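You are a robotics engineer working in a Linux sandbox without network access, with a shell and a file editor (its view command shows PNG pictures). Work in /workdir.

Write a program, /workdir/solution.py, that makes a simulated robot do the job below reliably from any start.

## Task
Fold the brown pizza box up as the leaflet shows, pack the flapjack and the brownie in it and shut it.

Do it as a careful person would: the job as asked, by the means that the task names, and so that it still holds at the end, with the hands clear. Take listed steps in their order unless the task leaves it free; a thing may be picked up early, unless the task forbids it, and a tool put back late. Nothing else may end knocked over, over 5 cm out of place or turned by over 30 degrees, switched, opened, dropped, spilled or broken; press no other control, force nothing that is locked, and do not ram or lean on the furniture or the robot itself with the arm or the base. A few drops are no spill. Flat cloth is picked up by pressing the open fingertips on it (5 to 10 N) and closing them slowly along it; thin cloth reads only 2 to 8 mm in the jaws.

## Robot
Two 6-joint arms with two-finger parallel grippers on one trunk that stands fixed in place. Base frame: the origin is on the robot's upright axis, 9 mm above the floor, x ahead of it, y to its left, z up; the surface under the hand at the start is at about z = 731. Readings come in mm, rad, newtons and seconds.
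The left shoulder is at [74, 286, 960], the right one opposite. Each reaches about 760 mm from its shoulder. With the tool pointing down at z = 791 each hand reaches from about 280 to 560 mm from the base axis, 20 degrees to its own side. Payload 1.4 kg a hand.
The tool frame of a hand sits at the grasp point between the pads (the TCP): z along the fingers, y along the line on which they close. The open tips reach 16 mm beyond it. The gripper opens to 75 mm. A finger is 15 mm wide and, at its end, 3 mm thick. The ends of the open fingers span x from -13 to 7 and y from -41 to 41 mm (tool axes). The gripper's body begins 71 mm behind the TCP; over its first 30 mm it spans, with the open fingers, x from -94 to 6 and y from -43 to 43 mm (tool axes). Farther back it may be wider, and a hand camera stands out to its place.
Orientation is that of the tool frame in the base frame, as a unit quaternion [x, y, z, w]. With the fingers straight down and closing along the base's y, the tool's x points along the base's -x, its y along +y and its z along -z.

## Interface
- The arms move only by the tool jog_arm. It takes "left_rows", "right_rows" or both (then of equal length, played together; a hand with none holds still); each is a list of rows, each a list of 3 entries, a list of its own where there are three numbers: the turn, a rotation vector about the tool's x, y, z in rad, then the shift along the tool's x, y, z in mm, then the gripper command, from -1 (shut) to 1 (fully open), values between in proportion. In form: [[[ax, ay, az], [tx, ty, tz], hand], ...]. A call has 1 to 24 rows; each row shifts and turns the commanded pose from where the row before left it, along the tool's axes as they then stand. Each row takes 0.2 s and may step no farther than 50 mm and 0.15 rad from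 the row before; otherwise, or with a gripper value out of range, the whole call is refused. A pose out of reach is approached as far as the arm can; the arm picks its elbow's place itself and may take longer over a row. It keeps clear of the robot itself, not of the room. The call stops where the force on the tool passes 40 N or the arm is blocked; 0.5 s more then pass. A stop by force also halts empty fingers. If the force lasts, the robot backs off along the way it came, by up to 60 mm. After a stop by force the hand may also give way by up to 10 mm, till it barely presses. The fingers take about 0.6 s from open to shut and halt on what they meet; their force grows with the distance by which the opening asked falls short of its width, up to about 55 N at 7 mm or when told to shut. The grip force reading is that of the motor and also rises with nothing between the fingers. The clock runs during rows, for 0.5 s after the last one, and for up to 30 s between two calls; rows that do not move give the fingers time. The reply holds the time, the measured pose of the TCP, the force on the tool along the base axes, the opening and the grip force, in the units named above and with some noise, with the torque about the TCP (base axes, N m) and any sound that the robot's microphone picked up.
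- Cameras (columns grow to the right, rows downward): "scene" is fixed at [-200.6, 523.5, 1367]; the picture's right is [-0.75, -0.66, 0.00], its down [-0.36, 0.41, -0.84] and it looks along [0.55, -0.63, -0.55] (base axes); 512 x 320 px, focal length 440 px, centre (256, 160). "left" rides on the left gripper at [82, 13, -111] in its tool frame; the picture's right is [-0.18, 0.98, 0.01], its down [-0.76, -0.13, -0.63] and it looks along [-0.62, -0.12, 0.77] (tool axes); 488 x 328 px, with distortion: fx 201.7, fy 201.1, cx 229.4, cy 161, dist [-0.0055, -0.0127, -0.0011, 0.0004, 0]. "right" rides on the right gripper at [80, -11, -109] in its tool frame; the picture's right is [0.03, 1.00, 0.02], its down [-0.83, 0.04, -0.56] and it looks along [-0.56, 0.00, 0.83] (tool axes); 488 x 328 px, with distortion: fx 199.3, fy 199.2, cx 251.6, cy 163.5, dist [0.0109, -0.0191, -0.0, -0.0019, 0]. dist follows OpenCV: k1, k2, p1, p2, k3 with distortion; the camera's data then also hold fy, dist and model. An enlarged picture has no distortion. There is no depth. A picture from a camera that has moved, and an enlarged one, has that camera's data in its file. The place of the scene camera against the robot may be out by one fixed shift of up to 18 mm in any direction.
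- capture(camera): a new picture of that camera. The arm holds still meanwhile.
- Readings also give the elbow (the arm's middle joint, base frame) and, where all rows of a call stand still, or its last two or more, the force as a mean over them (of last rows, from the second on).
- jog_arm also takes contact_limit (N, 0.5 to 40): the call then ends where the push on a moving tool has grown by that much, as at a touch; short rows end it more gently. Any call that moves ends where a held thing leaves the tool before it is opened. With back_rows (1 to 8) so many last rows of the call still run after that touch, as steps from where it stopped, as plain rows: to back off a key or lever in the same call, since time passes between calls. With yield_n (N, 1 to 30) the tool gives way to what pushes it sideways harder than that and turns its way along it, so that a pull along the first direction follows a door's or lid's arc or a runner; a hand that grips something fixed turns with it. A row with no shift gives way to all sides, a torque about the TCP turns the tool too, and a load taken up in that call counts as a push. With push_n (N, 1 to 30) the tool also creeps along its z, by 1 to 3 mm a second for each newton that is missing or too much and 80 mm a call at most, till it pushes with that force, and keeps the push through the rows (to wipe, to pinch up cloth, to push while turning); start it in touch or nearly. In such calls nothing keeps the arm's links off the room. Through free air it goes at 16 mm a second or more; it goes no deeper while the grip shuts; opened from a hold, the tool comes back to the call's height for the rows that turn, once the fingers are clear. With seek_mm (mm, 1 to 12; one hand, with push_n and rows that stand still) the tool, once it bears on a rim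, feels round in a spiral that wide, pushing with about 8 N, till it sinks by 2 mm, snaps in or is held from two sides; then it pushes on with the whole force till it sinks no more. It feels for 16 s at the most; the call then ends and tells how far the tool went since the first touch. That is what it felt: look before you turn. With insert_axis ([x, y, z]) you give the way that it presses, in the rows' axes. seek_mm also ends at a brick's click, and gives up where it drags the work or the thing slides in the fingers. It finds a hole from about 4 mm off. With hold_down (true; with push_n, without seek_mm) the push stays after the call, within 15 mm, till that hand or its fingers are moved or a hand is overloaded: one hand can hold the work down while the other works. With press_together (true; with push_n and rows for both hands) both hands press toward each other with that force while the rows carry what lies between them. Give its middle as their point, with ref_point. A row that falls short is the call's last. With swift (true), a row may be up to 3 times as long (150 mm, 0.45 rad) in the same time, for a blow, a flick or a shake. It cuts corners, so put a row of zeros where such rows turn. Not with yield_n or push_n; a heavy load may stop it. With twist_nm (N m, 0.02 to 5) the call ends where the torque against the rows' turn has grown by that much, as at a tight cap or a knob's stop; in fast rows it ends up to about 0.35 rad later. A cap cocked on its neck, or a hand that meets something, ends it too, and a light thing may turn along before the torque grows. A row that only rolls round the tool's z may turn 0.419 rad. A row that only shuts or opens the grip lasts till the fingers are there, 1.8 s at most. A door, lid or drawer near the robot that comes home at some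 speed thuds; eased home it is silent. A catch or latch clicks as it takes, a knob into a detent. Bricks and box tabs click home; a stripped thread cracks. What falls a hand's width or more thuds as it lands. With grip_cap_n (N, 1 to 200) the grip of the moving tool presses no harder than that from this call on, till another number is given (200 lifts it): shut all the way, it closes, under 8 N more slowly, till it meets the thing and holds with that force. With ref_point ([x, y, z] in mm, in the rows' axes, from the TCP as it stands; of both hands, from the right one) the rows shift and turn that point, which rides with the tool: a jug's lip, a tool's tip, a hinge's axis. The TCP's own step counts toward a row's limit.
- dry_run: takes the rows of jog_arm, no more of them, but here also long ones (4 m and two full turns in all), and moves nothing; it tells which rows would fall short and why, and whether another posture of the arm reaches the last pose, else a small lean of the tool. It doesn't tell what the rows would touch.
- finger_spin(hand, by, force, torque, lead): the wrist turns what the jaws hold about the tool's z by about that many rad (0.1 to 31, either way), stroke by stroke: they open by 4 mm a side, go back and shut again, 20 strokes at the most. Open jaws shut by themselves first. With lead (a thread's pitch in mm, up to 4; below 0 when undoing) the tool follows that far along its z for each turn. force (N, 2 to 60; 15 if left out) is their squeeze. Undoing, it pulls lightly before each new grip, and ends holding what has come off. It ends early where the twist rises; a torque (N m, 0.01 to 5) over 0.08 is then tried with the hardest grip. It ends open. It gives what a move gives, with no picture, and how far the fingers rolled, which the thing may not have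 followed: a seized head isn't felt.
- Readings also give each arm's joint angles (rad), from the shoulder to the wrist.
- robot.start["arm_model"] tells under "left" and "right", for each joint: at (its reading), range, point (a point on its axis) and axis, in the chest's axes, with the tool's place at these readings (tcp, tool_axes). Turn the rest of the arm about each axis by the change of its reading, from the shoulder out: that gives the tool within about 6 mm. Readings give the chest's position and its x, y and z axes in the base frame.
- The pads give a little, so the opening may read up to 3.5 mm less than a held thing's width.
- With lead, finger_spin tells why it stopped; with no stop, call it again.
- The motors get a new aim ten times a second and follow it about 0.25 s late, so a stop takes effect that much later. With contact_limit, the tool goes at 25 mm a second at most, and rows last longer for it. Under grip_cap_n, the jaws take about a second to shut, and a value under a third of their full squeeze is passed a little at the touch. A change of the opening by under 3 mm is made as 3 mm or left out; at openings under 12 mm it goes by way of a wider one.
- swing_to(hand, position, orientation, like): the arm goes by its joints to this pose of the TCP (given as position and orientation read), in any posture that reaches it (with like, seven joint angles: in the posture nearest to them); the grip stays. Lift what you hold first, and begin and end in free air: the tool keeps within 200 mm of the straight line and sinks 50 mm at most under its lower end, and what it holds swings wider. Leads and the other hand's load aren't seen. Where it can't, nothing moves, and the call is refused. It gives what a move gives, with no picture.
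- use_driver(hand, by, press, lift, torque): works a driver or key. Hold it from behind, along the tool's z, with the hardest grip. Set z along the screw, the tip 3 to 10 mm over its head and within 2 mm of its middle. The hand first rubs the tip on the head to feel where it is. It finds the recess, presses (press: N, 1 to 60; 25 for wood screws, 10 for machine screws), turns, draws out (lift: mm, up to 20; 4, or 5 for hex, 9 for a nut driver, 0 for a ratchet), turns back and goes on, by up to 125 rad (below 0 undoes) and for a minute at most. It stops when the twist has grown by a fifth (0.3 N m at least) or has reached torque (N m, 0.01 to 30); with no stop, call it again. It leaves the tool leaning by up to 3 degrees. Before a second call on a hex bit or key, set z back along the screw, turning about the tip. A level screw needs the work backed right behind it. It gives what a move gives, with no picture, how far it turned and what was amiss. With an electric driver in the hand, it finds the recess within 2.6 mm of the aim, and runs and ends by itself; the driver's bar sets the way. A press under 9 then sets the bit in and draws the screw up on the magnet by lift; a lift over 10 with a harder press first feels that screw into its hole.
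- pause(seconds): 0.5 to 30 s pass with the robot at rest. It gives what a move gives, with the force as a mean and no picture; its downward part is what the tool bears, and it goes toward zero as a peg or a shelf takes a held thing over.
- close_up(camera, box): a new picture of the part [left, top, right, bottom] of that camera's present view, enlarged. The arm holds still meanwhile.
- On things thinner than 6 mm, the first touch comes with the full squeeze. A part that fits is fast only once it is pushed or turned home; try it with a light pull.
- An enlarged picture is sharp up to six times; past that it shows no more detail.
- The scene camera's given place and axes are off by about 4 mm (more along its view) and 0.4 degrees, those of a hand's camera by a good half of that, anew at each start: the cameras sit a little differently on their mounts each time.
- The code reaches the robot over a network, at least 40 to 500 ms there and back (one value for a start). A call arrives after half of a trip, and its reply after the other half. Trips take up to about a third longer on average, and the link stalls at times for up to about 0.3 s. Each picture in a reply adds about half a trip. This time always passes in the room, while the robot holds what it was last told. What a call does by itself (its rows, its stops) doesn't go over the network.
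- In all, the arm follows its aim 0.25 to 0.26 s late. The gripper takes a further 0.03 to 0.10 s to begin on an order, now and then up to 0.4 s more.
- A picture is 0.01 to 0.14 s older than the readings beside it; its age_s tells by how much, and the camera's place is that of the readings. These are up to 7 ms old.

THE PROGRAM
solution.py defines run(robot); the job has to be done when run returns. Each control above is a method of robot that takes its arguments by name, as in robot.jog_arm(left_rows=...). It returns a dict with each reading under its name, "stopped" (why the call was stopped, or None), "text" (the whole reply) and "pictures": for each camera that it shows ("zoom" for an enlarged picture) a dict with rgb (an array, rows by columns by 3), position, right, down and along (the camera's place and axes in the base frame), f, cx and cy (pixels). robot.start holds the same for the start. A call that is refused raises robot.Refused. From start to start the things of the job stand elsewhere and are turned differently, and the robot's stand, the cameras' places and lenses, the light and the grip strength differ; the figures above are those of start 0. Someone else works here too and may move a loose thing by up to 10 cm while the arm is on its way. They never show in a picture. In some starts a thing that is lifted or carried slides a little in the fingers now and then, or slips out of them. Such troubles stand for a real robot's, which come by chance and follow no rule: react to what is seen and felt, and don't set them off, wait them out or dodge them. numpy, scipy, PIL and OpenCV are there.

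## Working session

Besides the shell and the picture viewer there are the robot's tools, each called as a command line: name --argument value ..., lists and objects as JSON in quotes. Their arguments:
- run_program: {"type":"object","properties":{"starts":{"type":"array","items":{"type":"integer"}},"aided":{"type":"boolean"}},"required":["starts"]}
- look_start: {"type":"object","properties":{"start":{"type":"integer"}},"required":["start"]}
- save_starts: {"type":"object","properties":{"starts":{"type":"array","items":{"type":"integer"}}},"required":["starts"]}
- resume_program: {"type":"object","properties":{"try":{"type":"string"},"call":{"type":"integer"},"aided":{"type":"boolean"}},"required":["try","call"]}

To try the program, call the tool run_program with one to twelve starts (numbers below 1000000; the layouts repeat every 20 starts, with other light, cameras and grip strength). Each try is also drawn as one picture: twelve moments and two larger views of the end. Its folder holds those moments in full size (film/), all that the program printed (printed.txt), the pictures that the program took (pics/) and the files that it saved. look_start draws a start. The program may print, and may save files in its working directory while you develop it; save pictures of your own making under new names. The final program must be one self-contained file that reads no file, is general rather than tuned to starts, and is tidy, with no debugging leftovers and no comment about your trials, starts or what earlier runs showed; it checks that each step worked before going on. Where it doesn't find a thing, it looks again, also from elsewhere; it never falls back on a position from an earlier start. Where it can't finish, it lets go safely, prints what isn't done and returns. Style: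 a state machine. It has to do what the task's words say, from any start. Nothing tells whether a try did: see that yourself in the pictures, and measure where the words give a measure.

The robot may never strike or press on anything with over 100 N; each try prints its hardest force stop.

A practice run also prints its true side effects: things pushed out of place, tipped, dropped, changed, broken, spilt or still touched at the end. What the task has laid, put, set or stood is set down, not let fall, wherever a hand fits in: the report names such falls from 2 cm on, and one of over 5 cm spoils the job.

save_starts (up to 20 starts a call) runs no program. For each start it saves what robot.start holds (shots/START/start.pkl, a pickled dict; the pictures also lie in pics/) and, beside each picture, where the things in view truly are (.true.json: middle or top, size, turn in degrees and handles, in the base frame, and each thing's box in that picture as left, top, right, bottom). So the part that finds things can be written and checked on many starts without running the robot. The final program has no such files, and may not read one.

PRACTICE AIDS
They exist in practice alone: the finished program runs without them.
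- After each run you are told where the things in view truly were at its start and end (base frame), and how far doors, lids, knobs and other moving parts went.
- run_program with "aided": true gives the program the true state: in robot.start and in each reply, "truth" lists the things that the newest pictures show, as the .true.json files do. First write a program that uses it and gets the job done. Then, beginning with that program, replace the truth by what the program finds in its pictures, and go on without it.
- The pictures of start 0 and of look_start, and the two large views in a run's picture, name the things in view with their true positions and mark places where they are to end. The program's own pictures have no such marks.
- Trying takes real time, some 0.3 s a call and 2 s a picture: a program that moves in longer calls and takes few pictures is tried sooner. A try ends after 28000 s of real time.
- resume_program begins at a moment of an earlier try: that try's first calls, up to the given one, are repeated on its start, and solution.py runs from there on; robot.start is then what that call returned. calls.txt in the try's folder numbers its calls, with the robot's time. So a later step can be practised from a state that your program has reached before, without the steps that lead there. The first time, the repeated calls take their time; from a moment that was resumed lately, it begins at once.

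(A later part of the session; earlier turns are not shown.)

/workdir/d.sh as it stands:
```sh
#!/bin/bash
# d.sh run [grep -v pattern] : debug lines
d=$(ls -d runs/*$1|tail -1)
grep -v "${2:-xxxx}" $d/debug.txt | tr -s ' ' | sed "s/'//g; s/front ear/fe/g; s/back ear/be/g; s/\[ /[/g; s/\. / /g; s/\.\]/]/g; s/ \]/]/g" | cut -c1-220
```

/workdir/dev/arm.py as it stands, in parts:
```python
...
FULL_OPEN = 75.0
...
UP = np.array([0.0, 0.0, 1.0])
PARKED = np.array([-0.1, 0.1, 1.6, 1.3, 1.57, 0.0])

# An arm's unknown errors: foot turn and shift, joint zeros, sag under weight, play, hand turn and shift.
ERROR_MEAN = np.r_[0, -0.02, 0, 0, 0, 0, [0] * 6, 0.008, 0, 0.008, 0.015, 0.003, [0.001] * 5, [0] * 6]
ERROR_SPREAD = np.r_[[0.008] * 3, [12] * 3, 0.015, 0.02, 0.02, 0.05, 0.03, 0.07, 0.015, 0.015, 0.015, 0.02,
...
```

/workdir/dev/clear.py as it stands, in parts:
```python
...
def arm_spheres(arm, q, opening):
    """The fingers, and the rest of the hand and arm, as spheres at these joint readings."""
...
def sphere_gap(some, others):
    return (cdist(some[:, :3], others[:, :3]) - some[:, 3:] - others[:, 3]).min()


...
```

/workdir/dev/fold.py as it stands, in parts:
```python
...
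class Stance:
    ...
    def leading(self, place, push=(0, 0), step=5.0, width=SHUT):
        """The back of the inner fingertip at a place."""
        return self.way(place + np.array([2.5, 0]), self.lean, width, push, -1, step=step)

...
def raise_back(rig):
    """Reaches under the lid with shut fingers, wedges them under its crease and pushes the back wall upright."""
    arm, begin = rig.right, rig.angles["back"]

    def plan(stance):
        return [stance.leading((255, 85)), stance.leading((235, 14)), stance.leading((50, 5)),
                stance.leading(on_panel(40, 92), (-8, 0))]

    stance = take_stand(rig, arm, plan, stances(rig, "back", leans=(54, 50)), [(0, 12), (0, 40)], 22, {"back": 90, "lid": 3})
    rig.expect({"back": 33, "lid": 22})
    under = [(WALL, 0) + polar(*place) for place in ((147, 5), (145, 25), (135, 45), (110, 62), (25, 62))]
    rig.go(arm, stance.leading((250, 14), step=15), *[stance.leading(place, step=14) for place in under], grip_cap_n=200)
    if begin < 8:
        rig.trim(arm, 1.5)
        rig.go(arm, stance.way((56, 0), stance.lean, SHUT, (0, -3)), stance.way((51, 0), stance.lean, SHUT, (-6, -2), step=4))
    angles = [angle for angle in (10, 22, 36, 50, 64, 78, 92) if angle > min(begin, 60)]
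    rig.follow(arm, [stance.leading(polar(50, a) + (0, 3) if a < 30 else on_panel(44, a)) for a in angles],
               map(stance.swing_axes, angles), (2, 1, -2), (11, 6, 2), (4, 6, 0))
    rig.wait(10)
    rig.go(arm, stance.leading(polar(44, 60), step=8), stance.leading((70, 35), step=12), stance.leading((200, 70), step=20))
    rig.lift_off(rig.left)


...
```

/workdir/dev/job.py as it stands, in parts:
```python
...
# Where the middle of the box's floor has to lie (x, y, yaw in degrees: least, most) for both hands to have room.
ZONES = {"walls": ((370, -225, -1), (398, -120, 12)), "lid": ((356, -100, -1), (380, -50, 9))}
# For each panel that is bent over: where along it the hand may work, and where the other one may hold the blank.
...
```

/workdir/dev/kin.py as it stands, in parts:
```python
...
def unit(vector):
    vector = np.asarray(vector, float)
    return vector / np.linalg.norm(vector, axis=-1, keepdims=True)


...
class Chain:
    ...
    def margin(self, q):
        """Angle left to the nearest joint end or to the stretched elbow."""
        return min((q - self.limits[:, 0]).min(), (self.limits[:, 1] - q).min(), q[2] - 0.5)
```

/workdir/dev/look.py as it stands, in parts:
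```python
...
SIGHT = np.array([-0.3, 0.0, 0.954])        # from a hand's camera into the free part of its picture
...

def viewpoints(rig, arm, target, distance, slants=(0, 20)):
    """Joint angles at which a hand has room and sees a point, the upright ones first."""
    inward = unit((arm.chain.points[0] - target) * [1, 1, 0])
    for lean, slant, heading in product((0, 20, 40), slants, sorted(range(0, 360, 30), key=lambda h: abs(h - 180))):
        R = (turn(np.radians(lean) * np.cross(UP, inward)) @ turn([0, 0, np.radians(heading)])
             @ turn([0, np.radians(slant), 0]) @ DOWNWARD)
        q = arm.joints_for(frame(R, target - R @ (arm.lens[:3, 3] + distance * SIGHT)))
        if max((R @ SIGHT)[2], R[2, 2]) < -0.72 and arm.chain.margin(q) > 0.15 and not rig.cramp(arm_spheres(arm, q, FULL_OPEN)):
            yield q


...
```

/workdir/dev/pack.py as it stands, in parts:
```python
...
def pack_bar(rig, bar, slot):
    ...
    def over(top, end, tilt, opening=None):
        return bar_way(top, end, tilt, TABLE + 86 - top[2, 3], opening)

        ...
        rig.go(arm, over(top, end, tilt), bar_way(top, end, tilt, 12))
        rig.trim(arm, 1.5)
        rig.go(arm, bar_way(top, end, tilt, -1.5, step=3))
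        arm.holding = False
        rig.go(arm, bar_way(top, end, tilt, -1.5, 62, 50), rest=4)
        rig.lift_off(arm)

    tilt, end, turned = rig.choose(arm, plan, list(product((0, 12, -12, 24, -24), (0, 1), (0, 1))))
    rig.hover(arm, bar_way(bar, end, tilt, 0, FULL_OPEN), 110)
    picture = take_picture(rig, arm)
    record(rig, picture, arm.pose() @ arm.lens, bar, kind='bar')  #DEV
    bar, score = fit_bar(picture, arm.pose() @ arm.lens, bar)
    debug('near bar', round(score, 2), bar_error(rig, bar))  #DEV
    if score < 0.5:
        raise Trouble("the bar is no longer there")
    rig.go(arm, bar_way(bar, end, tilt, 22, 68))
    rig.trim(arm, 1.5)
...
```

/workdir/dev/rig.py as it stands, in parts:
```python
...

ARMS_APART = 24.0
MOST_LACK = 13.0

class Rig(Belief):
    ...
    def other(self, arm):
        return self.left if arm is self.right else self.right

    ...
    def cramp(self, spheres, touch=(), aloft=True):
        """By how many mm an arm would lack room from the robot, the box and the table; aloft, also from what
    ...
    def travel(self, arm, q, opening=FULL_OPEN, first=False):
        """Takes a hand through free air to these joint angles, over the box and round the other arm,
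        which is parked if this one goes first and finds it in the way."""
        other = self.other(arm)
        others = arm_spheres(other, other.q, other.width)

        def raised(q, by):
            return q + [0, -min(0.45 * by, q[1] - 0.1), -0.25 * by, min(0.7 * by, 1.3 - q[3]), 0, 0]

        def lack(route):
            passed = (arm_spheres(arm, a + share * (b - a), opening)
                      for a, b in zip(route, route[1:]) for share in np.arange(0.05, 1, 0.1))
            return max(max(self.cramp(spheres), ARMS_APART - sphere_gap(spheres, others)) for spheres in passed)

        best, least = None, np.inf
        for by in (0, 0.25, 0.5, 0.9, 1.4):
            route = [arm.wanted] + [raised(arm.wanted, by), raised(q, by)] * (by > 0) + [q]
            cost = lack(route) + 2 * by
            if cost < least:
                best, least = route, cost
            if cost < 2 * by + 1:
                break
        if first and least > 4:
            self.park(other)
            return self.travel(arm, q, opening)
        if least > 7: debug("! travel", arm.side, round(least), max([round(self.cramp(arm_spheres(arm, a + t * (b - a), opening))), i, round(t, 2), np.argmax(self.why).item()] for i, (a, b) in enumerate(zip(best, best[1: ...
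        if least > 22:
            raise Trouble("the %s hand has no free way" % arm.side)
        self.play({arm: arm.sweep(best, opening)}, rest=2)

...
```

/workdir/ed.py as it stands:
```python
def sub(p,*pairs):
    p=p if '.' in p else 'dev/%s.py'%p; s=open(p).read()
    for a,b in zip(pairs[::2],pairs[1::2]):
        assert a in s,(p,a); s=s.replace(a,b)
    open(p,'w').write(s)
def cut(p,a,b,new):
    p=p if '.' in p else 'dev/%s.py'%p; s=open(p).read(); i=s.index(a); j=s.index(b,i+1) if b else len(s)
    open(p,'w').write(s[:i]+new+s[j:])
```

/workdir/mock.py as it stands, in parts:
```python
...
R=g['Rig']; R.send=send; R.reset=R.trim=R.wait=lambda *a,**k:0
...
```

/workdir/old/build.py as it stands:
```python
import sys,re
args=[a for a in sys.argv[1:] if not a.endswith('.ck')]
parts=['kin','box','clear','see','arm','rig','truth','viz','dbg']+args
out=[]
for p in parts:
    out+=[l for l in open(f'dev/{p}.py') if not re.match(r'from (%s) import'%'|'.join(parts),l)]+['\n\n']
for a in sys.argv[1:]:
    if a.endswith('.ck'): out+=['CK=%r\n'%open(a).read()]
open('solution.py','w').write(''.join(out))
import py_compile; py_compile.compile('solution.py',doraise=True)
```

```bash
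cd /workdir && export OMP_NUM_THREADS=1; python3 - <<'E'
from ed import *
cut('rig','            return q + [0, -min(0.45','\n','            return np.r_[q[0], q[1:4] + by * (RAISED - q[1:4]), q[4:]]')
sub('rig','(0, 0.25, 0.5, 0.9, 1.4)','(0, 0.2, 0.45, 0.7, 1)','if least > 7: debug','if least > 10: debug')
sub('arm','PARKED = np.array([-0.1, 0.1, 1.6, 1.3, 1.57, 0.0])\n','')
sub('rig','ARMS_APART = 24.0\n','''PARKED = np.array([-0.1, 0.1, 1.6, 1.3, 1.57, 0.0])
RAISED = np.array([0.25, 1.45, 1.25])       # shoulder, elbow and wrist with the hand high above everything
ARMS_APART = 24.0
''')
sub('pack','TABLE + 86 - top','TABLE + 94 - top','FULL_OPEN), 110)','FULL_OPEN), 80)')
sub('job','((356, -100, -1), (380, -50, 9))','((360, -100, -1), (382, -50, 9))')
sub('fold','stance.leading((200, 70), step=20)','stance.leading((215, 80), step=20)')
E
(python3 mock.py 0 2 3 6 9 > /tmp/f1.txt 2>&1 &  python3 mock.py 11 12 13 16 18 > /tmp/f2.txt 2>&1; wait); cat /tmp/f1.txt /tmp/f2.txt | grep -v "^The box" | cut -c1-170; python3 build.py troubles=4
```

```text
0 ok 959.4000000000001 s
[0] ! travel left 14 [0, 0, 0.95, 3] ['calibrate', 'next_view']
close: hands 9 trunk 79 margin 0.20 ['survey', 'calibrate', 'next_view', 'travel']
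[0] ! travel left 15 [0, 0, 0.95, 3] ['calibrate', 'next_view']
2 ok 954.0 s
close: hands 93 trunk 31 margin 0.54 ['inner_wall', 'roll_and_lock', 'follow', 'go']
close: hands 99 trunk 31 margin 0.54 ['inner_wall', 'roll_and_lock', 'follow', 'go']
close: hands 106 trunk 30 margin 0.54 ['inner_wall', 'roll_and_lock', 'follow', 'go']
close: hands 108 trunk 32 margin 0.32 ['lid_edges', '<genexpr>', 'stands', 'bend_over', 'take_stand', 'press_down', 'go']
close: hands 88 trunk 32 margin 0.44 ['lid_edges', '<genexpr>', 'stands', 'bend_over', 'go']
close: hands 88 trunk 32 margin 0.44 ['lid_edges', '<genexpr>', 'stands', 'bend_over', 'go']
close: hands 89 trunk 32 margin 0.44 ['lid_edges', '<genexpr>', 'stands', 'bend_over', 'follow', 'go']
close: hands 84 trunk 32 margin 0.41 ['lid_edges', '<genexpr>', 'stands', 'bend_over', 'follow', 'go']
close: hands 78 trunk 32 margin 0.43 ['lid_edges', '<genexpr>', 'stands', 'bend_over', 'follow', 'go']
close: hands 69 trunk 32 margin 0.44 ['lid_edges', '<genexpr>', 'stands', 'bend_over', 'follow', 'go']
close: hands 61 trunk 32 margin 0.44 ['lid_edges', '<genexpr>', 'stands', 'bend_over', 'follow', 'go']
close: hands 53 trunk 32 margin 0.44 ['lid_edges', '<genexpr>', 'stands', 'bend_over', 'follow', 'go']
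close: hands 46 trunk 32 margin 0.44 ['lid_edges', '<genexpr>', 'stands', 'bend_over', 'follow', 'go']
close: hands 38 trunk 32 margin 0.44 ['lid_edges', '<genexpr>', 'stands', 'bend_over', 'follow', 'go']
close: hands 32 trunk 32 margin 0.44 ['lid_edges', '<genexpr>', 'stands', 'bend_over', 'follow', 'go']
close: hands 64 trunk 32 margin 0.44 ['lid_edges', '<genexpr>', 'stands', 'bend_over', 'go']
close: hands 82 trunk 32 margin 0.42 ['lid_edges', '<genexpr>', 'stands', 'bend_over', 'lift_off', 'go']
3 ok 968.6 s
close: hands 130 trunk 31 margin 0.66 ['inner_wall', 'roll_and_lock', 'follow', 'go']
close: hands 136 trunk 32 margin 0.66 ['inner_wall', 'roll_and_lock', 'follow', 'go']
close: hands 142 trunk 32 margin 0.66 ['inner_wall', 'roll_and_lock', 'follow', 'go']
6 ok 979.8000000000001 s
9 ok 941.2 s
11 ok 949.8000000000001 s
[0] ! choose left (0, 0, 0) 11.8 ['pack_bar', 'pack_bar']
close: hands 371 trunk 26 margin 0.22 ['pack', 'pack_bar', 'pack_bar', 'go']
close: hands 378 trunk 25 margin 0.22 ['pack', 'pack_bar', 'pack_bar', 'go']
close: hands 65 trunk 138 margin 0.01 ['pack', 'pack_bar', 'pack_bar', 'set_down', 'lift_off', 'go']
12 ok 957.0 s
13 ok 976.8000000000001 s
16 ok 967.0 s
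18 ok 962.4000000000001 s
```

```bash
cd /workdir && export OMP_NUM_THREADS=1; python3 - <<'E'
from ed import *
sub('rig','[-0.1, 0.1, 1.6','[-0.25, 0.1, 1.6')
cut('look','        if max((R @ SIGHT)[2]','\n\ndef view','''        if max((R @ SIGHT)[2], R[2, 2]) < -0.72 and arm.chain.margin(q) > 0.15:
            spheres = arm_spheres(arm, q, FULL_OPEN)
            if not rig.cramp(spheres) and sphere_gap(spheres, parked) > 70:
                yield q
''')
sub('look',"    inward = unit(","    parked = arm_spheres(rig.other(arm), PARKED, FULL_OPEN)\n    inward = unit(")
sub('mock.py',"d[1]<32","d[1]<29")
E
(python3 mock.py 0 2 14 > /tmp/f1.txt 2>&1 &  python3 mock.py 7 19 > /tmp/f2.txt 2>&1; wait); cat /tmp/f1.txt /tmp/f2.txt | grep -v "^The box" | cut -c1-170; python3 build.py troubles=4
```

```text
0 ok 967.0 s
2 ok 960.6 s
14 ok 956.6 s
7 ok 974.0 s
19 ok 963.8000000000001 s
```

run_program --starts '[0,3,7,12,13,19]' --aided true

```text
start 0: the program ran to its end; ended at 681 s after 286 calls; force stops 0; side effects: none; picture: runs/051_start0/film.png
truly, at the start (base frame, mm): brown pizza box middle [324.0, -229.0, 733.0], turned 166.0 degrees; flapjack middle [310.0, 154.0, 752.0], turned 110.0 degrees; brown pizza box inside top [324.0, -231.0, 734.0], turned 166.0 degrees; brownie middle [377.0, 212.0, 752.0], turned -80.0 degrees; tray bake board middle [329.0, 182.0, 737.0], turned -68.0 degrees; brown pizza box right front ear middle [245.0, -89.0, 733.0], turned to -0.0 degrees (shut 90.0, open 0.0); brown pizza box inner wall middle [365.0, -64.0, 733.0], turned to 0.0 degrees (shut 90.0, open 0.0); brown pizza box wall top middle [359.0, -90.0, 733.0], turned to -0.0 degrees (shut 90.0, open 0.0); brown pizza box front wall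 middle [352.0, -117.0, 733.0], turned to -0.0 degrees (shut 90.0, open 0.0); brown pizza box right side middle [217.0, -203.0, 733.0], turned to 0.0 degrees (shut 90.0, open 0.0); brown pizza box back wall middle [297.0, -342.0, 733.0], turned to -0.0 degrees (shut 90.0, open 0.0); brown pizza box right back ear middle [190.0, -315.0, 733.0], turned to 0.0 degrees (shut 90.0, open 0.0); brown pizza box left side middle [432.0, -256.0, 733.0], turned to 0.0 degrees (shut 90.0, open 0.0); brown pizza box left front ear middle [460.0, -142.0, 733.0], turned to -0.0 degrees (shut 90.0, open 0.0); brown pizza box left back ear middle [404.0, -368.0, 733.0], turned to 0.0 degrees (shut 90.0, open 0.0); brown pizza box lid middle [270.0, -449.0, 733.0], turned to 0.0 degrees (shut 90.0, open 0.0)
truly, at the end (base frame, mm): brown pizza box middle [347.0, -201.0, 733.0], turned 170.0 degrees; flapjack middle [310.0, 154.0, 752.0], turned 110.0 degrees; brown pizza box inside top [347.0, -202.0, 734.0], turned 170.0 degrees; brownie middle [377.0, 212.0, 752.0], turned -80.0 degrees; brown pizza box left back ear middle [417.0, -330.0, 756.0], turned to -0.8 degrees (shut 90.0, open 0.0); brown pizza box back wall middle [327.0, -315.0, 733.0], turned to 0.0 degrees (shut 90.0, open 0.0); brown pizza box lid middle [308.0, -424.0, 733.0], turned to 0.0 degrees (shut 90.0, open 0.0); brown pizza box left lid wing middle [407.0, -444.0, 733.0], turned to 0.0 degrees (shut 90.0, open 0.0); brown pizza box right lid wing middle [208.0, -409.0, 733.0], turned to 0.0 degrees (shut 90.0, open 0.0); brown pizza box right back ear middle [218.0, -295.0, 733.0], turned to 0.1 degrees (shut 90.0, open 0.0); brown pizza box left side middle [437.0, -216.0, 756.0], turned to 79.8 degrees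 (shut 90.0, open 0.0); brown pizza box lid flap middle [290.0, -528.0, 733.0], turned to 0.0 degrees (shut 90.0, open 0.0); tray bake board middle [329.0, 182.0, 737.0], turned -68.0 degrees; box leaflet middle [597.0, -486.0, 864.0], turned -98.0 degrees; brown pizza box right side middle [238.0, -182.0, 733.0], turned to 0.3 degrees (shut 90.0, open 0.0); brown pizza box left front ear middle [457.0, -101.0, 756.0], turned to -0.8 degrees (shut 90.0, open 0.0)
truly, parts that move: brown pizza box right front ear turns from 90 (shut) to 0 (open) degrees: -0 at the start, -0 to 0.1 on the way, 0 at the end; brown pizza box inner wall turns from 90 (shut) to 0 (open) degrees: 0 at the start, 0 to 0 on the way, -0 at the end; brown pizza box wall top turns from 90 (shut) to 0 (open) degrees: -0 at the start, -0 to 0.7 on the way, 0.7 at the end; brown pizza box front wall turns from 90 (shut) to 0 (open) degrees: -0 at the start, -0.1 to 0.1 on the way, -0 at the end; brown pizza box right side turns from 90 (shut) to 0 (open) degrees: 0 at the start, 0 to 0.4 on the way, 0.3 at the end; brown pizza box back wall turns from 90 (shut) to 0 (open) degrees: -0 at the start, -0 to -0 on the way, 0 at the end; brown pizza box right back ear turns from 90 (shut) to 0 (open) degrees: 0 at the start, 0 to 0.1 on the way, 0.1 at the end; brown pizza box left side turns from 90 (shut) to 0 (open) degrees: 0 at the start, 0 to 134.6 on the way, 79.8 at the end
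Not done: fold up the sides; fold in the ears; fold up the front wall; roll in the inner wall and lock its tabs; fold up the lid's wings and flap; fold up the back wall; pack the flapjack and the brownie; shut the lid.

start 3: the program ran to its end; ended at 573 s after 250 calls; force stops 0; side effects: none; picture: runs/051_start3/film.png
truly, at the start (base frame, mm): brown pizza box middle [306.0, -192.0, 751.0], turned 169.0 degrees; flapjack middle [302.0, 97.0, 769.0], turned 99.0 degrees; brown pizza box inside top [305.0, -193.0, 752.0], turned 169.0 degrees; brownie middle [388.0, 106.0, 769.0], turned -59.0 degrees; tray bake board middle [341.0, 110.0, 754.0], turned -95.0 degrees; brown pizza box left side middle [414.0, -213.0, 751.0], turned to 0.0 degrees (shut 90.0, open 0.0); brown pizza box inner wall middle [339.0, -25.0, 751.0], turned to 0.0 degrees (shut 90.0, open 0.0); brown pizza box back wall middle [283.0, -305.0, 751.0], turned to -0.0 degrees (shut 90.0, open 0.0); brown pizza box front wall middle [328.0, -78.0, 751.0], turned to -0.0 degrees (shut 90.0, open 0.0); brown pizza box left back ear middle [391.0, -326.0, 751.0], turned to 0.0 degrees (shut 90.0, open 0.0); brown pizza box wall top middle [334.0, -51.0, 751.0], turned to -0.0 degrees (shut 90.0, open 0.0); brown pizza box left front ear middle [437.0, -98.0, 751.0], turned to -0.0 degrees (shut 90.0, open 0.0); brown pizza box right side middle [197.0, -170.0, 751.0], turned to 0.0 degrees (shut 90.0, open 0.0); brown pizza box right front ear middle [220.0, -55.0, 751.0], turned to -0.0 degrees (shut 90.0, open 0.0); brown pizza box right back ear middle [175.0, -283.0, 751.0], turned to 0.0 degrees (shut 90.0, open 0.0); brown pizza box lid middle [261.0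, -413.0, 751.0], turned to 0.0 degrees (shut 90.0, open 0.0)
truly, at the end (base frame, mm): brown pizza box middle [301.0, -211.0, 751.0], turned 173.0 degrees; flapjack middle [302.0, 97.0, 769.0], turned 99.0 degrees; brown pizza box inside top [301.0, -213.0, 752.0], turned 173.0 degrees; brownie middle [388.0, 106.0, 769.0], turned -59.0 degrees; brown pizza box left back ear middle [395.0, -339.0, 753.0], turned to 0.0 degrees (shut 90.0, open 0.0); brown pizza box back wall middle [286.0, -326.0, 751.0], turned to 0.0 degrees (shut 90.0, open 0.0); brown pizza box left lid wing middle [371.0, -451.0, 751.0], turned to 0.0 degrees (shut 90.0, open 0.0); brown pizza box lid middle [271.0, -435.0, 751.0], turned to -0.0 degrees (shut 90.0, open 0.0); brown pizza box left side middle [411.0, -225.0, 753.0], turned to 4.5 degrees (shut 90.0, open 0.0); brown pizza box right lid wing middle [171.0, -425.0, 751.0], turned to 0.0 degrees (shut 90.0, open 0.0); brown pizza box lid flap middle [258.0, -540.0, 751.0], turned to 0.0 degrees (shut 90.0, open 0.0); brown pizza box right side middle [191.0, -196.0, 751.0], turned to 0.1 degrees (shut 90.0, open 0.0); tray bake board middle [341.0, 110.0, 754.0], turned -95.0 degrees; box leaflet middle [623.0, -535.0, 882.0], turned -108.0 degrees; brown pizza box left front ear middle [426.0, -109.0, 753.0], turned to 0.0 degrees (shut 90.0, open 0.0); brown pizza box front wall middle [316.0, -96.0, 751.0], turned to 0.1 degrees (shut 90.0, open 0.0)
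truly, parts that move: brown pizza box left side turns from 90 (shut) to 0 (open) degrees: 0 at the start, 0 to 5.3 on the way, 4.5 at the end; brown pizza box inner wall turns from 90 (shut) to 0 (open) degrees: 0 at the start, 0 to 0 on the way, -0 at the end; brown pizza box back wall turns from 90 (shut) to 0 (open) degrees: -0 at the start, -0 to -0 on the way, 0 at the end; brown pizza box front wall turns from 90 (shut) to 0 (open) degrees: -0 at the start, -0 to 0.2 on the way, 0.1 at the end; brown pizza box left back ear turns from 90 (shut) to 0 (open) degrees: 0 at the start, 0 to 0.1 on the way, 0 at the end; brown pizza box wall top turns from 90 (shut) to 0 (open) degrees: -0 at the start, -0 to -0 on the way, -0 at the end; brown pizza box left front ear turns from 90 (shut) to 0 (open) degrees: -0 at the start, -0 to -0 on the way, 0 at the end; brown pizza box right side turns from 90 (shut) to 0 (open) degrees: 0 at the start, 0 to 0.1 on the way, 0.1 at the end
Not done: fold up the sides; fold in the ears; fold up the front wall; roll in the inner wall and lock its tabs; fold up the lid's wings and flap; fold up the back wall; pack the flapjack and the brownie; shut the lid.

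start 7: the program ran to its end; ended at 855 s after 315 calls; force stops 0; side effects: none; picture: runs/051_start7/film.png
truly, at the start (base frame, mm): brown pizza box middle [353.0, -199.0, 741.0], turned 154.0 degrees; flapjack middle [320.0, 155.0, 759.0], turned 88.0 degrees; brown pizza box inside top [352.0, -200.0, 743.0], turned 154.0 degrees; brownie middle [398.0, 92.0, 759.0], turned -120.0 degrees; brown pizza box back wall middle [302.0, -303.0, 741.0], turned to 0.1 degrees (shut 90.0, open 0.0); brown pizza box right side middle [253.0, -151.0, 741.0], turned to -0.0 degrees (shut 90.0, open 0.0); brown pizza box left side middle [452.0, -247.0, 741.0], turned to 0.0 degrees (shut 90.0, open 0.0); brown pizza box right back ear middle [203.0, -254.0, 741.0], turned to 0.1 degrees (shut 90.0, open 0.0); brown pizza box front wall middle [403.0, -94.0, 742.0], turned to -0.1 degrees (shut 90.0, open 0.0); brown pizza box left back ear middle [402.0, -350.0, 741.0], turned to -0.0 degrees (shut 90.0, open 0.0); brown pizza box wall top middle [415.0, -70.0, 742.0], turned to -0.0 degrees (shut 90.0, open 0.0); brown pizza box right front ear middle [304.0, -45.0, 742.0], turned to -0.0 degrees (shut 90.0, open 0.0); brown pizza box left front ear middle [503.0, -141.0, 742.0], turned to 1.4 degrees (shut 90.0, open 0.0); brown pizza box inner wall middle [427.0, -46.0, 742.0], turned to -0.0 degrees (shut 90.0, open 0.0); brown pizza box lid middle [254.0, -402.0, 741.0], turned to 0.2 degrees (shut 90.0, open 0.0); brown pizza box right lid wing middle [162.0, -361.0, 741.0], turned to 0.0 degrees (shut 90.0, open 0.0)
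truly, at the end (base frame, mm): brown pizza box middle [407.0, -202.0, 741.0], turned 164.0 degrees; flapjack middle [320.0, 155.0, 759.0], turned 88.0 degrees; brown pizza box inside top [407.0, -204.0, 742.0], turned 164.0 degrees; brownie middle [398.0, 92.0, 759.0], turned -120.0 degrees; brown pizza box right side middle [319.0, -177.0, 764.0], turned to 77.9 degrees (shut 90.0, open 0.0); brown pizza box right back ear middle [317.0, -277.0, 769.0], turned to 72.5 degrees (shut 90.0, open 0.0); brown pizza box left back ear middle [448.0, -304.0, 771.0], turned to 92.4 degrees (shut 90.0, open 0.0); brown pizza box left side middle [497.0, -227.0, 764.0], turned to 74.5 degrees (shut 90.0, open 0.0); brown pizza box back wall middle [376.0, -314.0, 741.0], turned to 0.0 degrees (shut 90.0, open 0.0); brown pizza box right front ear middle [350.0, -64.0, 764.0], turned to -0.7 degrees (shut 90.0, open 0.0); brown pizza box front wall middle [438.0, -91.0, 741.0], turned to 0.5 degrees (shut 90.0, open 0.0); brown pizza box wall top middle [446.0, -64.0, 741.0], turned to -0.0 degrees (shut 90.0, open 0.0); brown pizza box left front ear middle [528.0, -114.0, 764.0], turned to -0.0 degrees (shut 90.0, open 0.0); brown pizza box inner wall middle [453.0, -38.0, 741.0], turned to -0.0 degrees (shut 90.0, open 0.0); brown pizza box lid middle [346.0, -420.0, 741.0], turned to -0.0 degrees (shut 90.0, open 0.0); yellow t-shirt middle [584.0, -131.0, 768.0], its own corners (two of the hem, then the upper outer ends) [[538.0, -114.0, 775.0], [580.0, -144.0, 740.0], [626.0, -252.0, 740.0], [554.0, -55.0, 740.0]], the middle of its top edge [670.0, -179.0, 744.0], 20% lying open
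truly, parts that move: brown pizza box back wall turns from 90 (shut) to 0 (open) degrees: 0.1 at the start, -3.3 to 0.1 on the way, 0 at the end; brown pizza box right side turns from 90 (shut) to 0 (open) degrees: -0 at the start, -0 to 138.8 on the way, 77.9 at the end; brown pizza box left side turns from 90 (shut) to 0 (open) degrees: 0 at the start, 0 to 136 on the way, 74.5 at the end; brown pizza box right back ear turns from 90 (shut) to 0 (open) degrees: 0.1 at the start, -8.9 to 134.9 on the way, 72.5 at the end; brown pizza box front wall turns from 90 (shut) to 0 (open) degrees: -0.1 at the start, -0.1 to 1.8 on the way, 0.5 at the end; brown pizza box left back ear turns from 90 (shut) to 0 (open) degrees: -0 at the start, -3.2 to 167.1 on the way, 92.4 at the end; brown pizza box wall top turns from 90 (shut) to 0 (open) degrees: -0 at the start, -0 to -0 on the way, -0 at the end; brown pizza box right front ear turns from 90 (shut) to 0 (open) degrees: -0 at the start, -9 to -0 on the way, -0.7 at the end
While trying to fold up the sides: a move was cut short: stopped in row 8 (right hand): the arm was blocked; the commanded pose is now the measured one
While trying to fold in the ears: the hands have no room to work together
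While trying to fold in the ears: the hands have no room to work together
While trying to fold in the ears: the hands have no room to work together

start 12: the program ran to its end; ended at 433 s after 184 calls; force stops 0; side effects: none; picture: runs/051_start12/film.png
truly, at the start (base frame, mm): brown pizza box middle [305.0, -173.0, 737.0], turned -164.0 degrees; flapjack middle [314.0, 243.0, 756.0], turned 129.0 degrees; brown pizza box inside top [305.0, -174.0, 738.0], turned -164.0 degrees; brownie middle [237.0, 198.0, 756.0], turned 112.0 degrees; brown pizza box front wall middle [272.0, -62.0, 737.0], turned to -0.0 degrees (shut 90.0, open 0.0); brown pizza box wall top middle [265.0, -35.0, 737.0], turned to -0.0 degrees (shut 90.0, open 0.0); brown pizza box left side middle [411.0, -142.0, 737.0], turned to 0.0 degrees (shut 90.0, open 0.0); brown pizza box left front ear middle [378.0, -29.0, 737.0], turned to -0.0 degrees (shut 90.0, open 0.0); brown pizza box inner wall middle [257.0, -9.0, 737.0], turned to 0.0 degrees (shut 90.0, open 0.0); tray bake board middle [274.0, 238.0, 741.0], turned -54.0 degrees; brown pizza box right side middle [199.0, -204.0, 737.0], turned to 0.0 degrees (shut 90.0, open 0.0); brown pizza box right front ear middle [166.0, -91.0, 737.0], turned to -0.0 degrees (shut 90.0, open 0.0); brown pizza box back wall middle [337.0, -284.0, 737.0], turned to -0.0 degrees (shut 90.0, open 0.0); brown pizza box left back ear middle [443.0, -253.0, 737.0], turned to 0.0 degrees (shut 90.0, open 0.0); brown pizza box right back ear middle [231.0, -314.0, 737.0], turned to 0.0 degrees (shut 90.0, open 0.0); yellow t-shirt middle [599.0, -9.0, 767.0], its own corners (two of the hem, then the upper outer ends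) [[521.0, -20.0, 737.0], [592.0, -6.0, 737.0], [656.0, -103.0, 737.0], [538.0, 63.0, 737.0]], the middle of its top edge [684.0, -25.0, 740.0], 21% lying open
truly, at the end (base frame, mm): brown pizza box middle [360.0, -183.0, 737.0], turned -169.0 degrees; flapjack middle [314.0, 243.0, 756.0], turned 129.0 degrees; brown pizza box inside top [361.0, -185.0, 739.0], turned -169.0 degrees; brownie middle [237.0, 198.0, 756.0], turned 112.0 degrees; brown pizza box right side middle [253.0, -203.0, 744.0], turned to 17.8 degrees (shut 90.0, open 0.0); brown pizza box right back ear middle [274.0, -316.0, 744.0], turned to 0.0 degrees (shut 90.0, open 0.0); brown pizza box right front ear middle [231.0, -88.0, 744.0], turned to 0.0 degrees (shut 90.0, open 0.0); brown pizza box back wall middle [382.0, -297.0, 737.0], turned to 0.0 degrees (shut 90.0, open 0.0); brown pizza box front wall middle [339.0, -69.0, 737.0], turned to 0.1 degrees (shut 90.0, open 0.0); brown pizza box wall top middle [334.0, -42.0, 737.0], turned to -0.0 degrees (shut 90.0, open 0.0); brown pizza box left side middle [449.0, -166.0, 761.0], turned to 80.3 degrees (shut 90.0, open 0.0); brown pizza box inner wall middle [329.0, -16.0, 737.0], turned to -0.0 degrees (shut 90.0, open 0.0); brown pizza box right lid wing middle [304.0, -427.0, 737.0], turned to 0.0 degrees (shut 90.0, open 0.0); brown pizza box left back ear middle [471.0, -279.0, 761.0], turned to -1.3 degrees (shut 90.0, open 0.0); brown pizza box left front ear middle [428.0, -51.0, 761.0], turned to -1.3 degrees (shut 90.0, open 0.0); brown pizza box lid middle [402.0, -405.0, 737.0], turned to -0.0 degrees (shut 90.0, open 0.0)
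truly, parts that move: brown pizza box front wall turns from 90 (shut) to 0 (open) degrees: -0 at the start, -0 to 0.3 on the way, 0.1 at the end; brown pizza box wall top turns from 90 (shut) to 0 (open) degrees: -0 at the start, -0 to -0 on the way, -0 at the end; brown pizza box left side turns from 90 (shut) to 0 (open) degrees: 0 at the start, 0 to 135.4 on the way, 80.3 at the end; brown pizza box left front ear turns from 90 (shut) to 0 (open) degrees: -0 at the start, -2.1 to -0 on the way, -1.3 at the end; brown pizza box inner wall turns from 90 (shut) to 0 (open) degrees: 0 at the start, 0 to 0 on the way, -0 at the end; brown pizza box right side turns from 90 (shut) to 0 (open) degrees: 0 at the start, 0 to 17.8 on the way, 17.8 at the end; brown pizza box right front ear turns from 90 (shut) to 0 (open) degrees: -0 at the start, -0 to -0 on the way, 0 at the end; brown pizza box back wall turns from 90 (shut) to 0 (open) degrees: -0 at the start, -0 to -0 on the way, 0 at the end
While trying to fold up the sides: a move was cut short: out of reach
While trying to fold up the sides: a move was cut short: out of reach
While trying to fold up the sides: a move was cut short: out of reach
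While trying to fold up the sides: a move was cut short: out of reach

start 13: the program ran to its end; ended at 1009 s after 316 calls; force stops 1, the hardest at 40 N; side effects: none; picture: runs/051_start13/film.png
truly, at the start (base frame, mm): brown pizza box middle [447.0, -147.0, 751.0], turned 178.0 degrees; flapjack middle [472.0, 216.0, 770.0], turned -104.0 degrees; brown pizza box inside top [447.0, -149.0, 753.0], turned 178.0 degrees; brownie middle [554.0, 197.0, 770.0], turned 69.0 degrees; brown pizza box right side middle [336.0, -144.0, 751.0], turned to 0.0 degrees (shut 90.0, open 0.0); brown pizza box right front ear middle [339.0, -26.0, 751.0], turned to -0.0 degrees (shut 90.0, open 0.0); brown pizza box front wall middle [450.0, -31.0, 751.0], turned to -0.0 degrees (shut 90.0, open 0.0); brown pizza box wall top middle [451.0, -4.0, 751.0], turned to -0.0 degrees (shut 90.0, open 0.0); brown pizza box inner wall middle [451.0, 23.0, 751.0], turned to 0.0 degrees (shut 90.0, open 0.0); brown pizza box right back ear middle [333.0, -259.0, 751.0], turned to 0.0 degrees (shut 90.0, open 0.0); brown pizza box back wall middle [443.0, -263.0, 751.0], turned to -0.0 degrees (shut 90.0, open 0.0); brown pizza box left side middle [557.0, -150.0, 751.0], turned to 0.0 degrees (shut 90.0, open 0.0); brown pizza box left front ear middle [560.0, -33.0, 751.0], turned to -0.0 degrees (shut 90.0, open 0.0); brown pizza box right lid wing middle [340.0, -374.0, 751.0], turned to 0.0 degrees (shut 90.0, open 0.0); brown pizza box left back ear middle [554.0, -265.0, 751.0], turned to 0.0 degrees (shut 90.0, open 0.0); brown pizza box lid middle [440.0, -373.0, 751.0], turned to 0.0 degrees (shut 90.0, open 0.0)
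truly, at the end (base frame, mm): brown pizza box middle [409.0, -153.0, 751.0], turned 178.0 degrees; flapjack middle [472.0, 216.0, 770.0], turned -104.0 degrees; brown pizza box inside top [409.0, -155.0, 753.0], turned 178.0 degrees; brownie middle [554.0, 197.0, 770.0], turned 69.0 degrees; brown pizza box right back ear middle [313.0, -265.0, 775.0], turned to -7.7 degrees (shut 90.0, open 0.0); brown pizza box right lid wing middle [301.0, -380.0, 751.0], turned to 0.0 degrees (shut 90.0, open 0.0); brown pizza box lid middle [402.0, -379.0, 751.0], turned to -0.0 degrees (shut 90.0, open 0.0); brown pizza box back wall middle [405.0, -269.0, 751.0], turned to 0.0 degrees (shut 90.0, open 0.0); brown pizza box lid flap middle [399.0, -485.0, 751.0], turned to 0.0 degrees (shut 90.0, open 0.0); brown pizza box left back ear middle [496.0, -271.0, 775.0], turned to -1.1 degrees (shut 90.0, open 0.0); brown pizza box left lid wing middle [503.0, -385.0, 751.0], turned to 0.1 degrees (shut 90.0, open 0.0); brown pizza box right side middle [320.0, -151.0, 775.0], turned to 85.2 degrees (shut 90.0, open 0.0); tray bake board middle [508.0, 191.0, 755.0], turned -111.0 degrees; brown pizza box left side middle [499.0, -156.0, 775.0], turned to 80.6 degrees (shut 90.0, open 0.0); brown pizza box right front ear middle [320.0, -33.0, 775.0], turned to -7.7 degrees (shut 90.0, open 0.0); brown pizza box front wall middle [412.0, -37.0, 751.0], turned to 0.1 degrees (shut 90.0, open 0.0)
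truly, parts that move: brown pizza box right side turns from 90 (shut) to 0 (open) degrees: 0 at the start, 0 to 142.8 on the way, 85.2 at the end; brown pizza box right front ear turns from 90 (shut) to 0 (open) degrees: -0 at the start, -19 to -0 on the way, -7.7 at the end; brown pizza box front wall turns from 90 (shut) to 0 (open) degrees: -0 at the start, -0 to 0.3 on the way, 0.1 at the end; brown pizza box wall top turns from 90 (shut) to 0 (open) degrees: -0 at the start, -0 to -0 on the way, -0 at the end; brown pizza box inner wall turns from 90 (shut) to 0 (open) degrees: 0 at the start, 0 to 0 on the way, -0 at the end; brown pizza box right back ear turns from 90 (shut) to 0 (open) degrees: 0 at the start, -19 to 0 on the way, -7.7 at the end; brown pizza box back wall turns from 90 (shut) to 0 (open) degrees: -0 at the start, -0 to -0 on the way, 0 at the end; brown pizza box left side turns from 90 (shut) to 0 (open) degrees: 0 at the start, 0 to 136 on the way, 80.6 at the end
While trying to fold up the sides: a move was cut short: stopped in row 20 (right hand): the force on the tool passed its limit at 40 N (the readings are from after the stop); the commanded pose is now the measured one
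Not done: fold up the sides; fold in the ears; fold up the front wall; roll in the inner wall and lock its tabs; fold up the lid's wings and flap; fold up the back wall; pack the flapjack and the brownie; shut the lid.

start 19: the program ran to its end; ended at 1026 s after 353 calls; force stops 0; side effects: none; picture: runs/051_start19/film.png
truly, at the start (base frame, mm): brown pizza box middle [298.0, -139.0, 747.0], turned 141.0 degrees; flapjack middle [379.0, 190.0, 766.0], turned 98.0 degrees; brown pizza box inside top [297.0, -140.0, 749.0], turned 141.0 degrees; brownie middle [294.0, 164.0, 766.0], turned -88.0 degrees; tray bake board middle [337.0, 176.0, 751.0], turned -85.0 degrees; brown pizza box front wall middle [371.0, -49.0, 747.0], turned to -0.0 degrees (shut 90.0, open 0.0); brown pizza box right side middle [212.0, -69.0, 747.0], turned to 0.0 degrees (shut 90.0, open 0.0); brown pizza box wall top middle [389.0, -28.0, 747.0], turned to -0.0 degrees (shut 90.0, open 0.0); brown pizza box left side middle [384.0, -209.0, 747.0], turned to -0.0 degrees (shut 90.0, open 0.0); brown pizza box right front ear middle [287.0, 22.0, 747.0], turned to -0.0 degrees (shut 90.0, open 0.0); brown pizza box back wall middle [225.0, -229.0, 747.0], turned to -0.0 degrees (shut 90.0, open 0.0); brown pizza box inner wall middle [406.0, -7.0, 747.0], turned to 0.0 degrees (shut 90.0, open 0.0); brown pizza box left front ear middle [458.0, -117.0, 747.0], turned to -0.0 degrees (shut 90.0, open 0.0); brown pizza box left back ear middle [311.0, -298.0, 747.0], turned to 0.0 degrees (shut 90.0, open 0.0); brown pizza box lid middle [156.0, -314.0, 747.0], turned to -0.0 degrees (shut 90.0, open 0.0); brown pizza box left lid wing middle [232.0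, -380.0, 747.0], turned to 0.0 degrees (shut 90.0, open 0.0)
truly, at the end (base frame, mm): brown pizza box middle [407.0, -205.0, 747.0], turned 162.0 degrees; flapjack middle [379.0, 190.0, 766.0], turned 98.0 degrees; brown pizza box inside top [407.0, -207.0, 749.0], turned 162.0 degrees; brownie middle [294.0, 164.0, 766.0], turned -88.0 degrees; brown pizza box right side middle [321.0, -177.0, 771.0], turned to 79.3 degrees (shut 90.0, open 0.0); brown pizza box right back ear middle [317.0, -272.0, 776.0], turned to 82.3 degrees (shut 90.0, open 0.0); brown pizza box left back ear middle [445.0, -308.0, 778.0], turned to 95.7 degrees (shut 90.0, open 0.0); brown pizza box left side middle [496.0, -234.0, 771.0], turned to 73.7 degrees (shut 90.0, open 0.0); brown pizza box back wall middle [371.0, -315.0, 747.0], turned to -0.0 degrees (shut 90.0, open 0.0); brown pizza box right front ear middle [352.0, -64.0, 770.0], turned to -12.0 degrees (shut 90.0, open 0.0); brown pizza box front wall middle [444.0, -95.0, 748.0], turned to 0.7 degrees (shut 90.0, open 0.0); brown pizza box wall top middle [452.0, -69.0, 748.0], turned to -0.0 degrees (shut 90.0, open 0.0); brown pizza box left front ear middle [533.0, -123.0, 770.0], turned to -0.1 degrees (shut 90.0, open 0.0); brown pizza box inner wall middle [460.0, -44.0, 748.0], turned to 0.0 degrees (shut 90.0, open 0.0); brown pizza box lid middle [337.0, -420.0, 747.0], turned to 0.0 degrees (shut 90.0, open 0.0); brown pizza box right lid wing middle [240.0, -392.0, 747.0], turned to 0.0 degrees (shut 90.0, open 0.0)
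truly, parts that move: brown pizza box front wall turns from 90 (shut) to 0 (open) degrees: -0 at the start, -0 to 1 on the way, 0.7 at the end; brown pizza box right side turns from 90 (shut) to 0 (open) degrees: 0 at the start, 0 to 145.5 on the way, 79.3 at the end; brown pizza box wall top turns from 90 (shut) to 0 (open) degrees: -0 at the start, -0 to -0 on the way, -0 at the end; brown pizza box left side turns from 90 (shut) to 0 (open) degrees: -0 at the start, -0 to 135.8 on the way, 73.7 at the end; brown pizza box right front ear turns from 90 (shut) to 0 (open) degrees: -0 at the start, -26.3 to 0.1 on the way, -12 at the end; brown pizza box back wall turns from 90 (shut) to 0 (open) degrees: -0 at the start, -4.5 to -0 on the way, -0 at the end; brown pizza box inner wall turns from 90 (shut) to 0 (open) degrees: 0 at the start, 0 to 0 on the way, 0 at the end; brown pizza box left front ear turns from 90 (shut) to 0 (open) degrees: -0 at the start, -2.8 to -0 on the way, -0.1 at the end
While trying to fold in the ears: the hands have no room to work together
While trying to fold in the ears: the hands have no room to work together
While trying to fold in the ears: the hands have no room to work together
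While trying to fold in the ears: the hands have no room to work together
```

```bash
cd /workdir
./d.sh 051_start3 "look\|lens" | head -60
```

```text
[0] == survey 1 t=0
[44] == sides 1 t=125
[46] ! choose right ((0, -40), -90, 0, 1) 0.0
[50] follow 0 [5 0 -18] [28.3 6.9 -3.6] [0 0] 
[51] follow 0 [7.1 1.1 -18] [27.5 6.8 -3.7] [0 0] 
[52] follow 0 [9.1 2.2 -18] [-9.6 -0.9 -0.1] [0 0] 
[53] follow 1 [8.4 2.1 -18] [-6.2 -2.9 -0.1] [0 0] 
[54] follow 2 [8 1.6 -18] [-4.8 -3.4 0.2] [0.1 -0] 
[57] == sides 2 t=159
[57] ! choose right ((0, -40), -90, 0, 1) 0.0
[61] follow 0 [5 0 -18] [6.6 6.6 -0.6] [0 0] 
[62] follow 0 [5.7 0.6 -18] [6.2 6.4 -0.5] [0 0] 
[63] follow 0 [6.4 1.2 -18] [5.7 6.1 -0.8] [0 0] 
[64] follow 0 [7 1.7 -18] [5 5.8 -0.5] [0 0] 
[65] follow 0 [7.6 2.2 -18] [-0.3 3.2 -0] [0 0] 
[68] == sides 3 t=178
[68] ! choose right ((0, -40), -90, 0, 1) 0.0
[72] follow 0 [5 0 -18] [-6.7 1.1 0.9] [0 0] 
[75] == sides 4 t=192
[75] ! choose right ((0, -40), -90, 0, 1) 0.0
[79] follow 0 [5 0 -18] [-5.3 2 0.9] [0 0] 
[82] == sides 5 t=206
[82] ! choose right ((0, -40), -90, 0, 1) 0.0
[86] follow 0 [5 0 -18] [-4.2 2.7 0.7] [0 0] 
[89] == sides 6 t=220
[89] ! choose right (side+, 0, 0, 1, 0) 0.0
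[99] pry side+ 17 62.4
[103] seen r 79/0.67 0.60 35/0.74 d 0.2 10.3 [393 -208 -7] [-12 3 1] side+ -0(0)
[103] == sides 7 t=250
[103] ! choose right (side+, 0, 0, 1, 0) 0.0
[113] pry side+ 20 67.5
[117] seen r 80/0.63 0.60 35/0.72 d 0.3 5.3 [383 -209 -7] [-7 4 0] side+ -0(0)
[117] == sides 8 t=281
[117] ! choose right (side+, 0, 0, 1, 0) 0.0
[127] pry side+ 14 65.0
[131] seen r 79/0.73 0.60 35/0.77 d 0.5 5.1 [378 -210 -7] [-8 4 0] side+ -2(0)
[131] == sides 9 t=313
[131] ! choose right (side+, 0, 0, 1, 0) 0.0
[141] pry side+ 18 65.9
[145] seen r 79/0.72 0.59 35/0.81 d 0.3 4.2 [373 -211 -7] [-7 5 0] side+ 1(3)
[145] == sides 10 t=344
[145] ! choose right (side+, 0, 0, 1, 0) 0.0
[155] pry side+ 22 63.4
[159] seen r 80/0.72 0.61 35/0.84 d 0.2 8.6 [368 -211 -7] [-11 4 0] side+ 2(3)
[159] == sides 11 t=375
[159] ! choose right (side+, 0, 0, 1, 0) 0.0
[169] pry side+ 16 62.1
[174] seen r 78/0.68 0.59 35/0.79 d 0.3 10.1 [359 -211 -8] [-13 4 0] side+ 3(3)
[174] == sides 12 t=407
[174] ! choose right (side+, 0, 0, 1, 0) 0.0
[184] pry side+ 17 64.6
[188] seen r 80/0.66 0.58 35/0.85 d 0.3 7.5 [348 -211 -8] [-10 3 0] side+ 2(4)
[188] == sides 13 t=438
[188] ! choose right (side+, 0, 0, 1, 0) 0.0
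[198] pry side+ 20 64.0
[203] seen r 80/0.72 0.63 35/0.86 d 0.1 8.5 [341 -212 -8] [-11 4 0] side+ 2(4)
[203] == sides 14 t=470
[203] ! choose right (side+, 0, 0, 1, 0) 0.0
[213] pry side+ 14 62.7
[218] seen r 78/0.70 0.59 35/0.86 d 0.3 8.6 [333 -212 -8] [-12 3 0] side+ 2(4)
```

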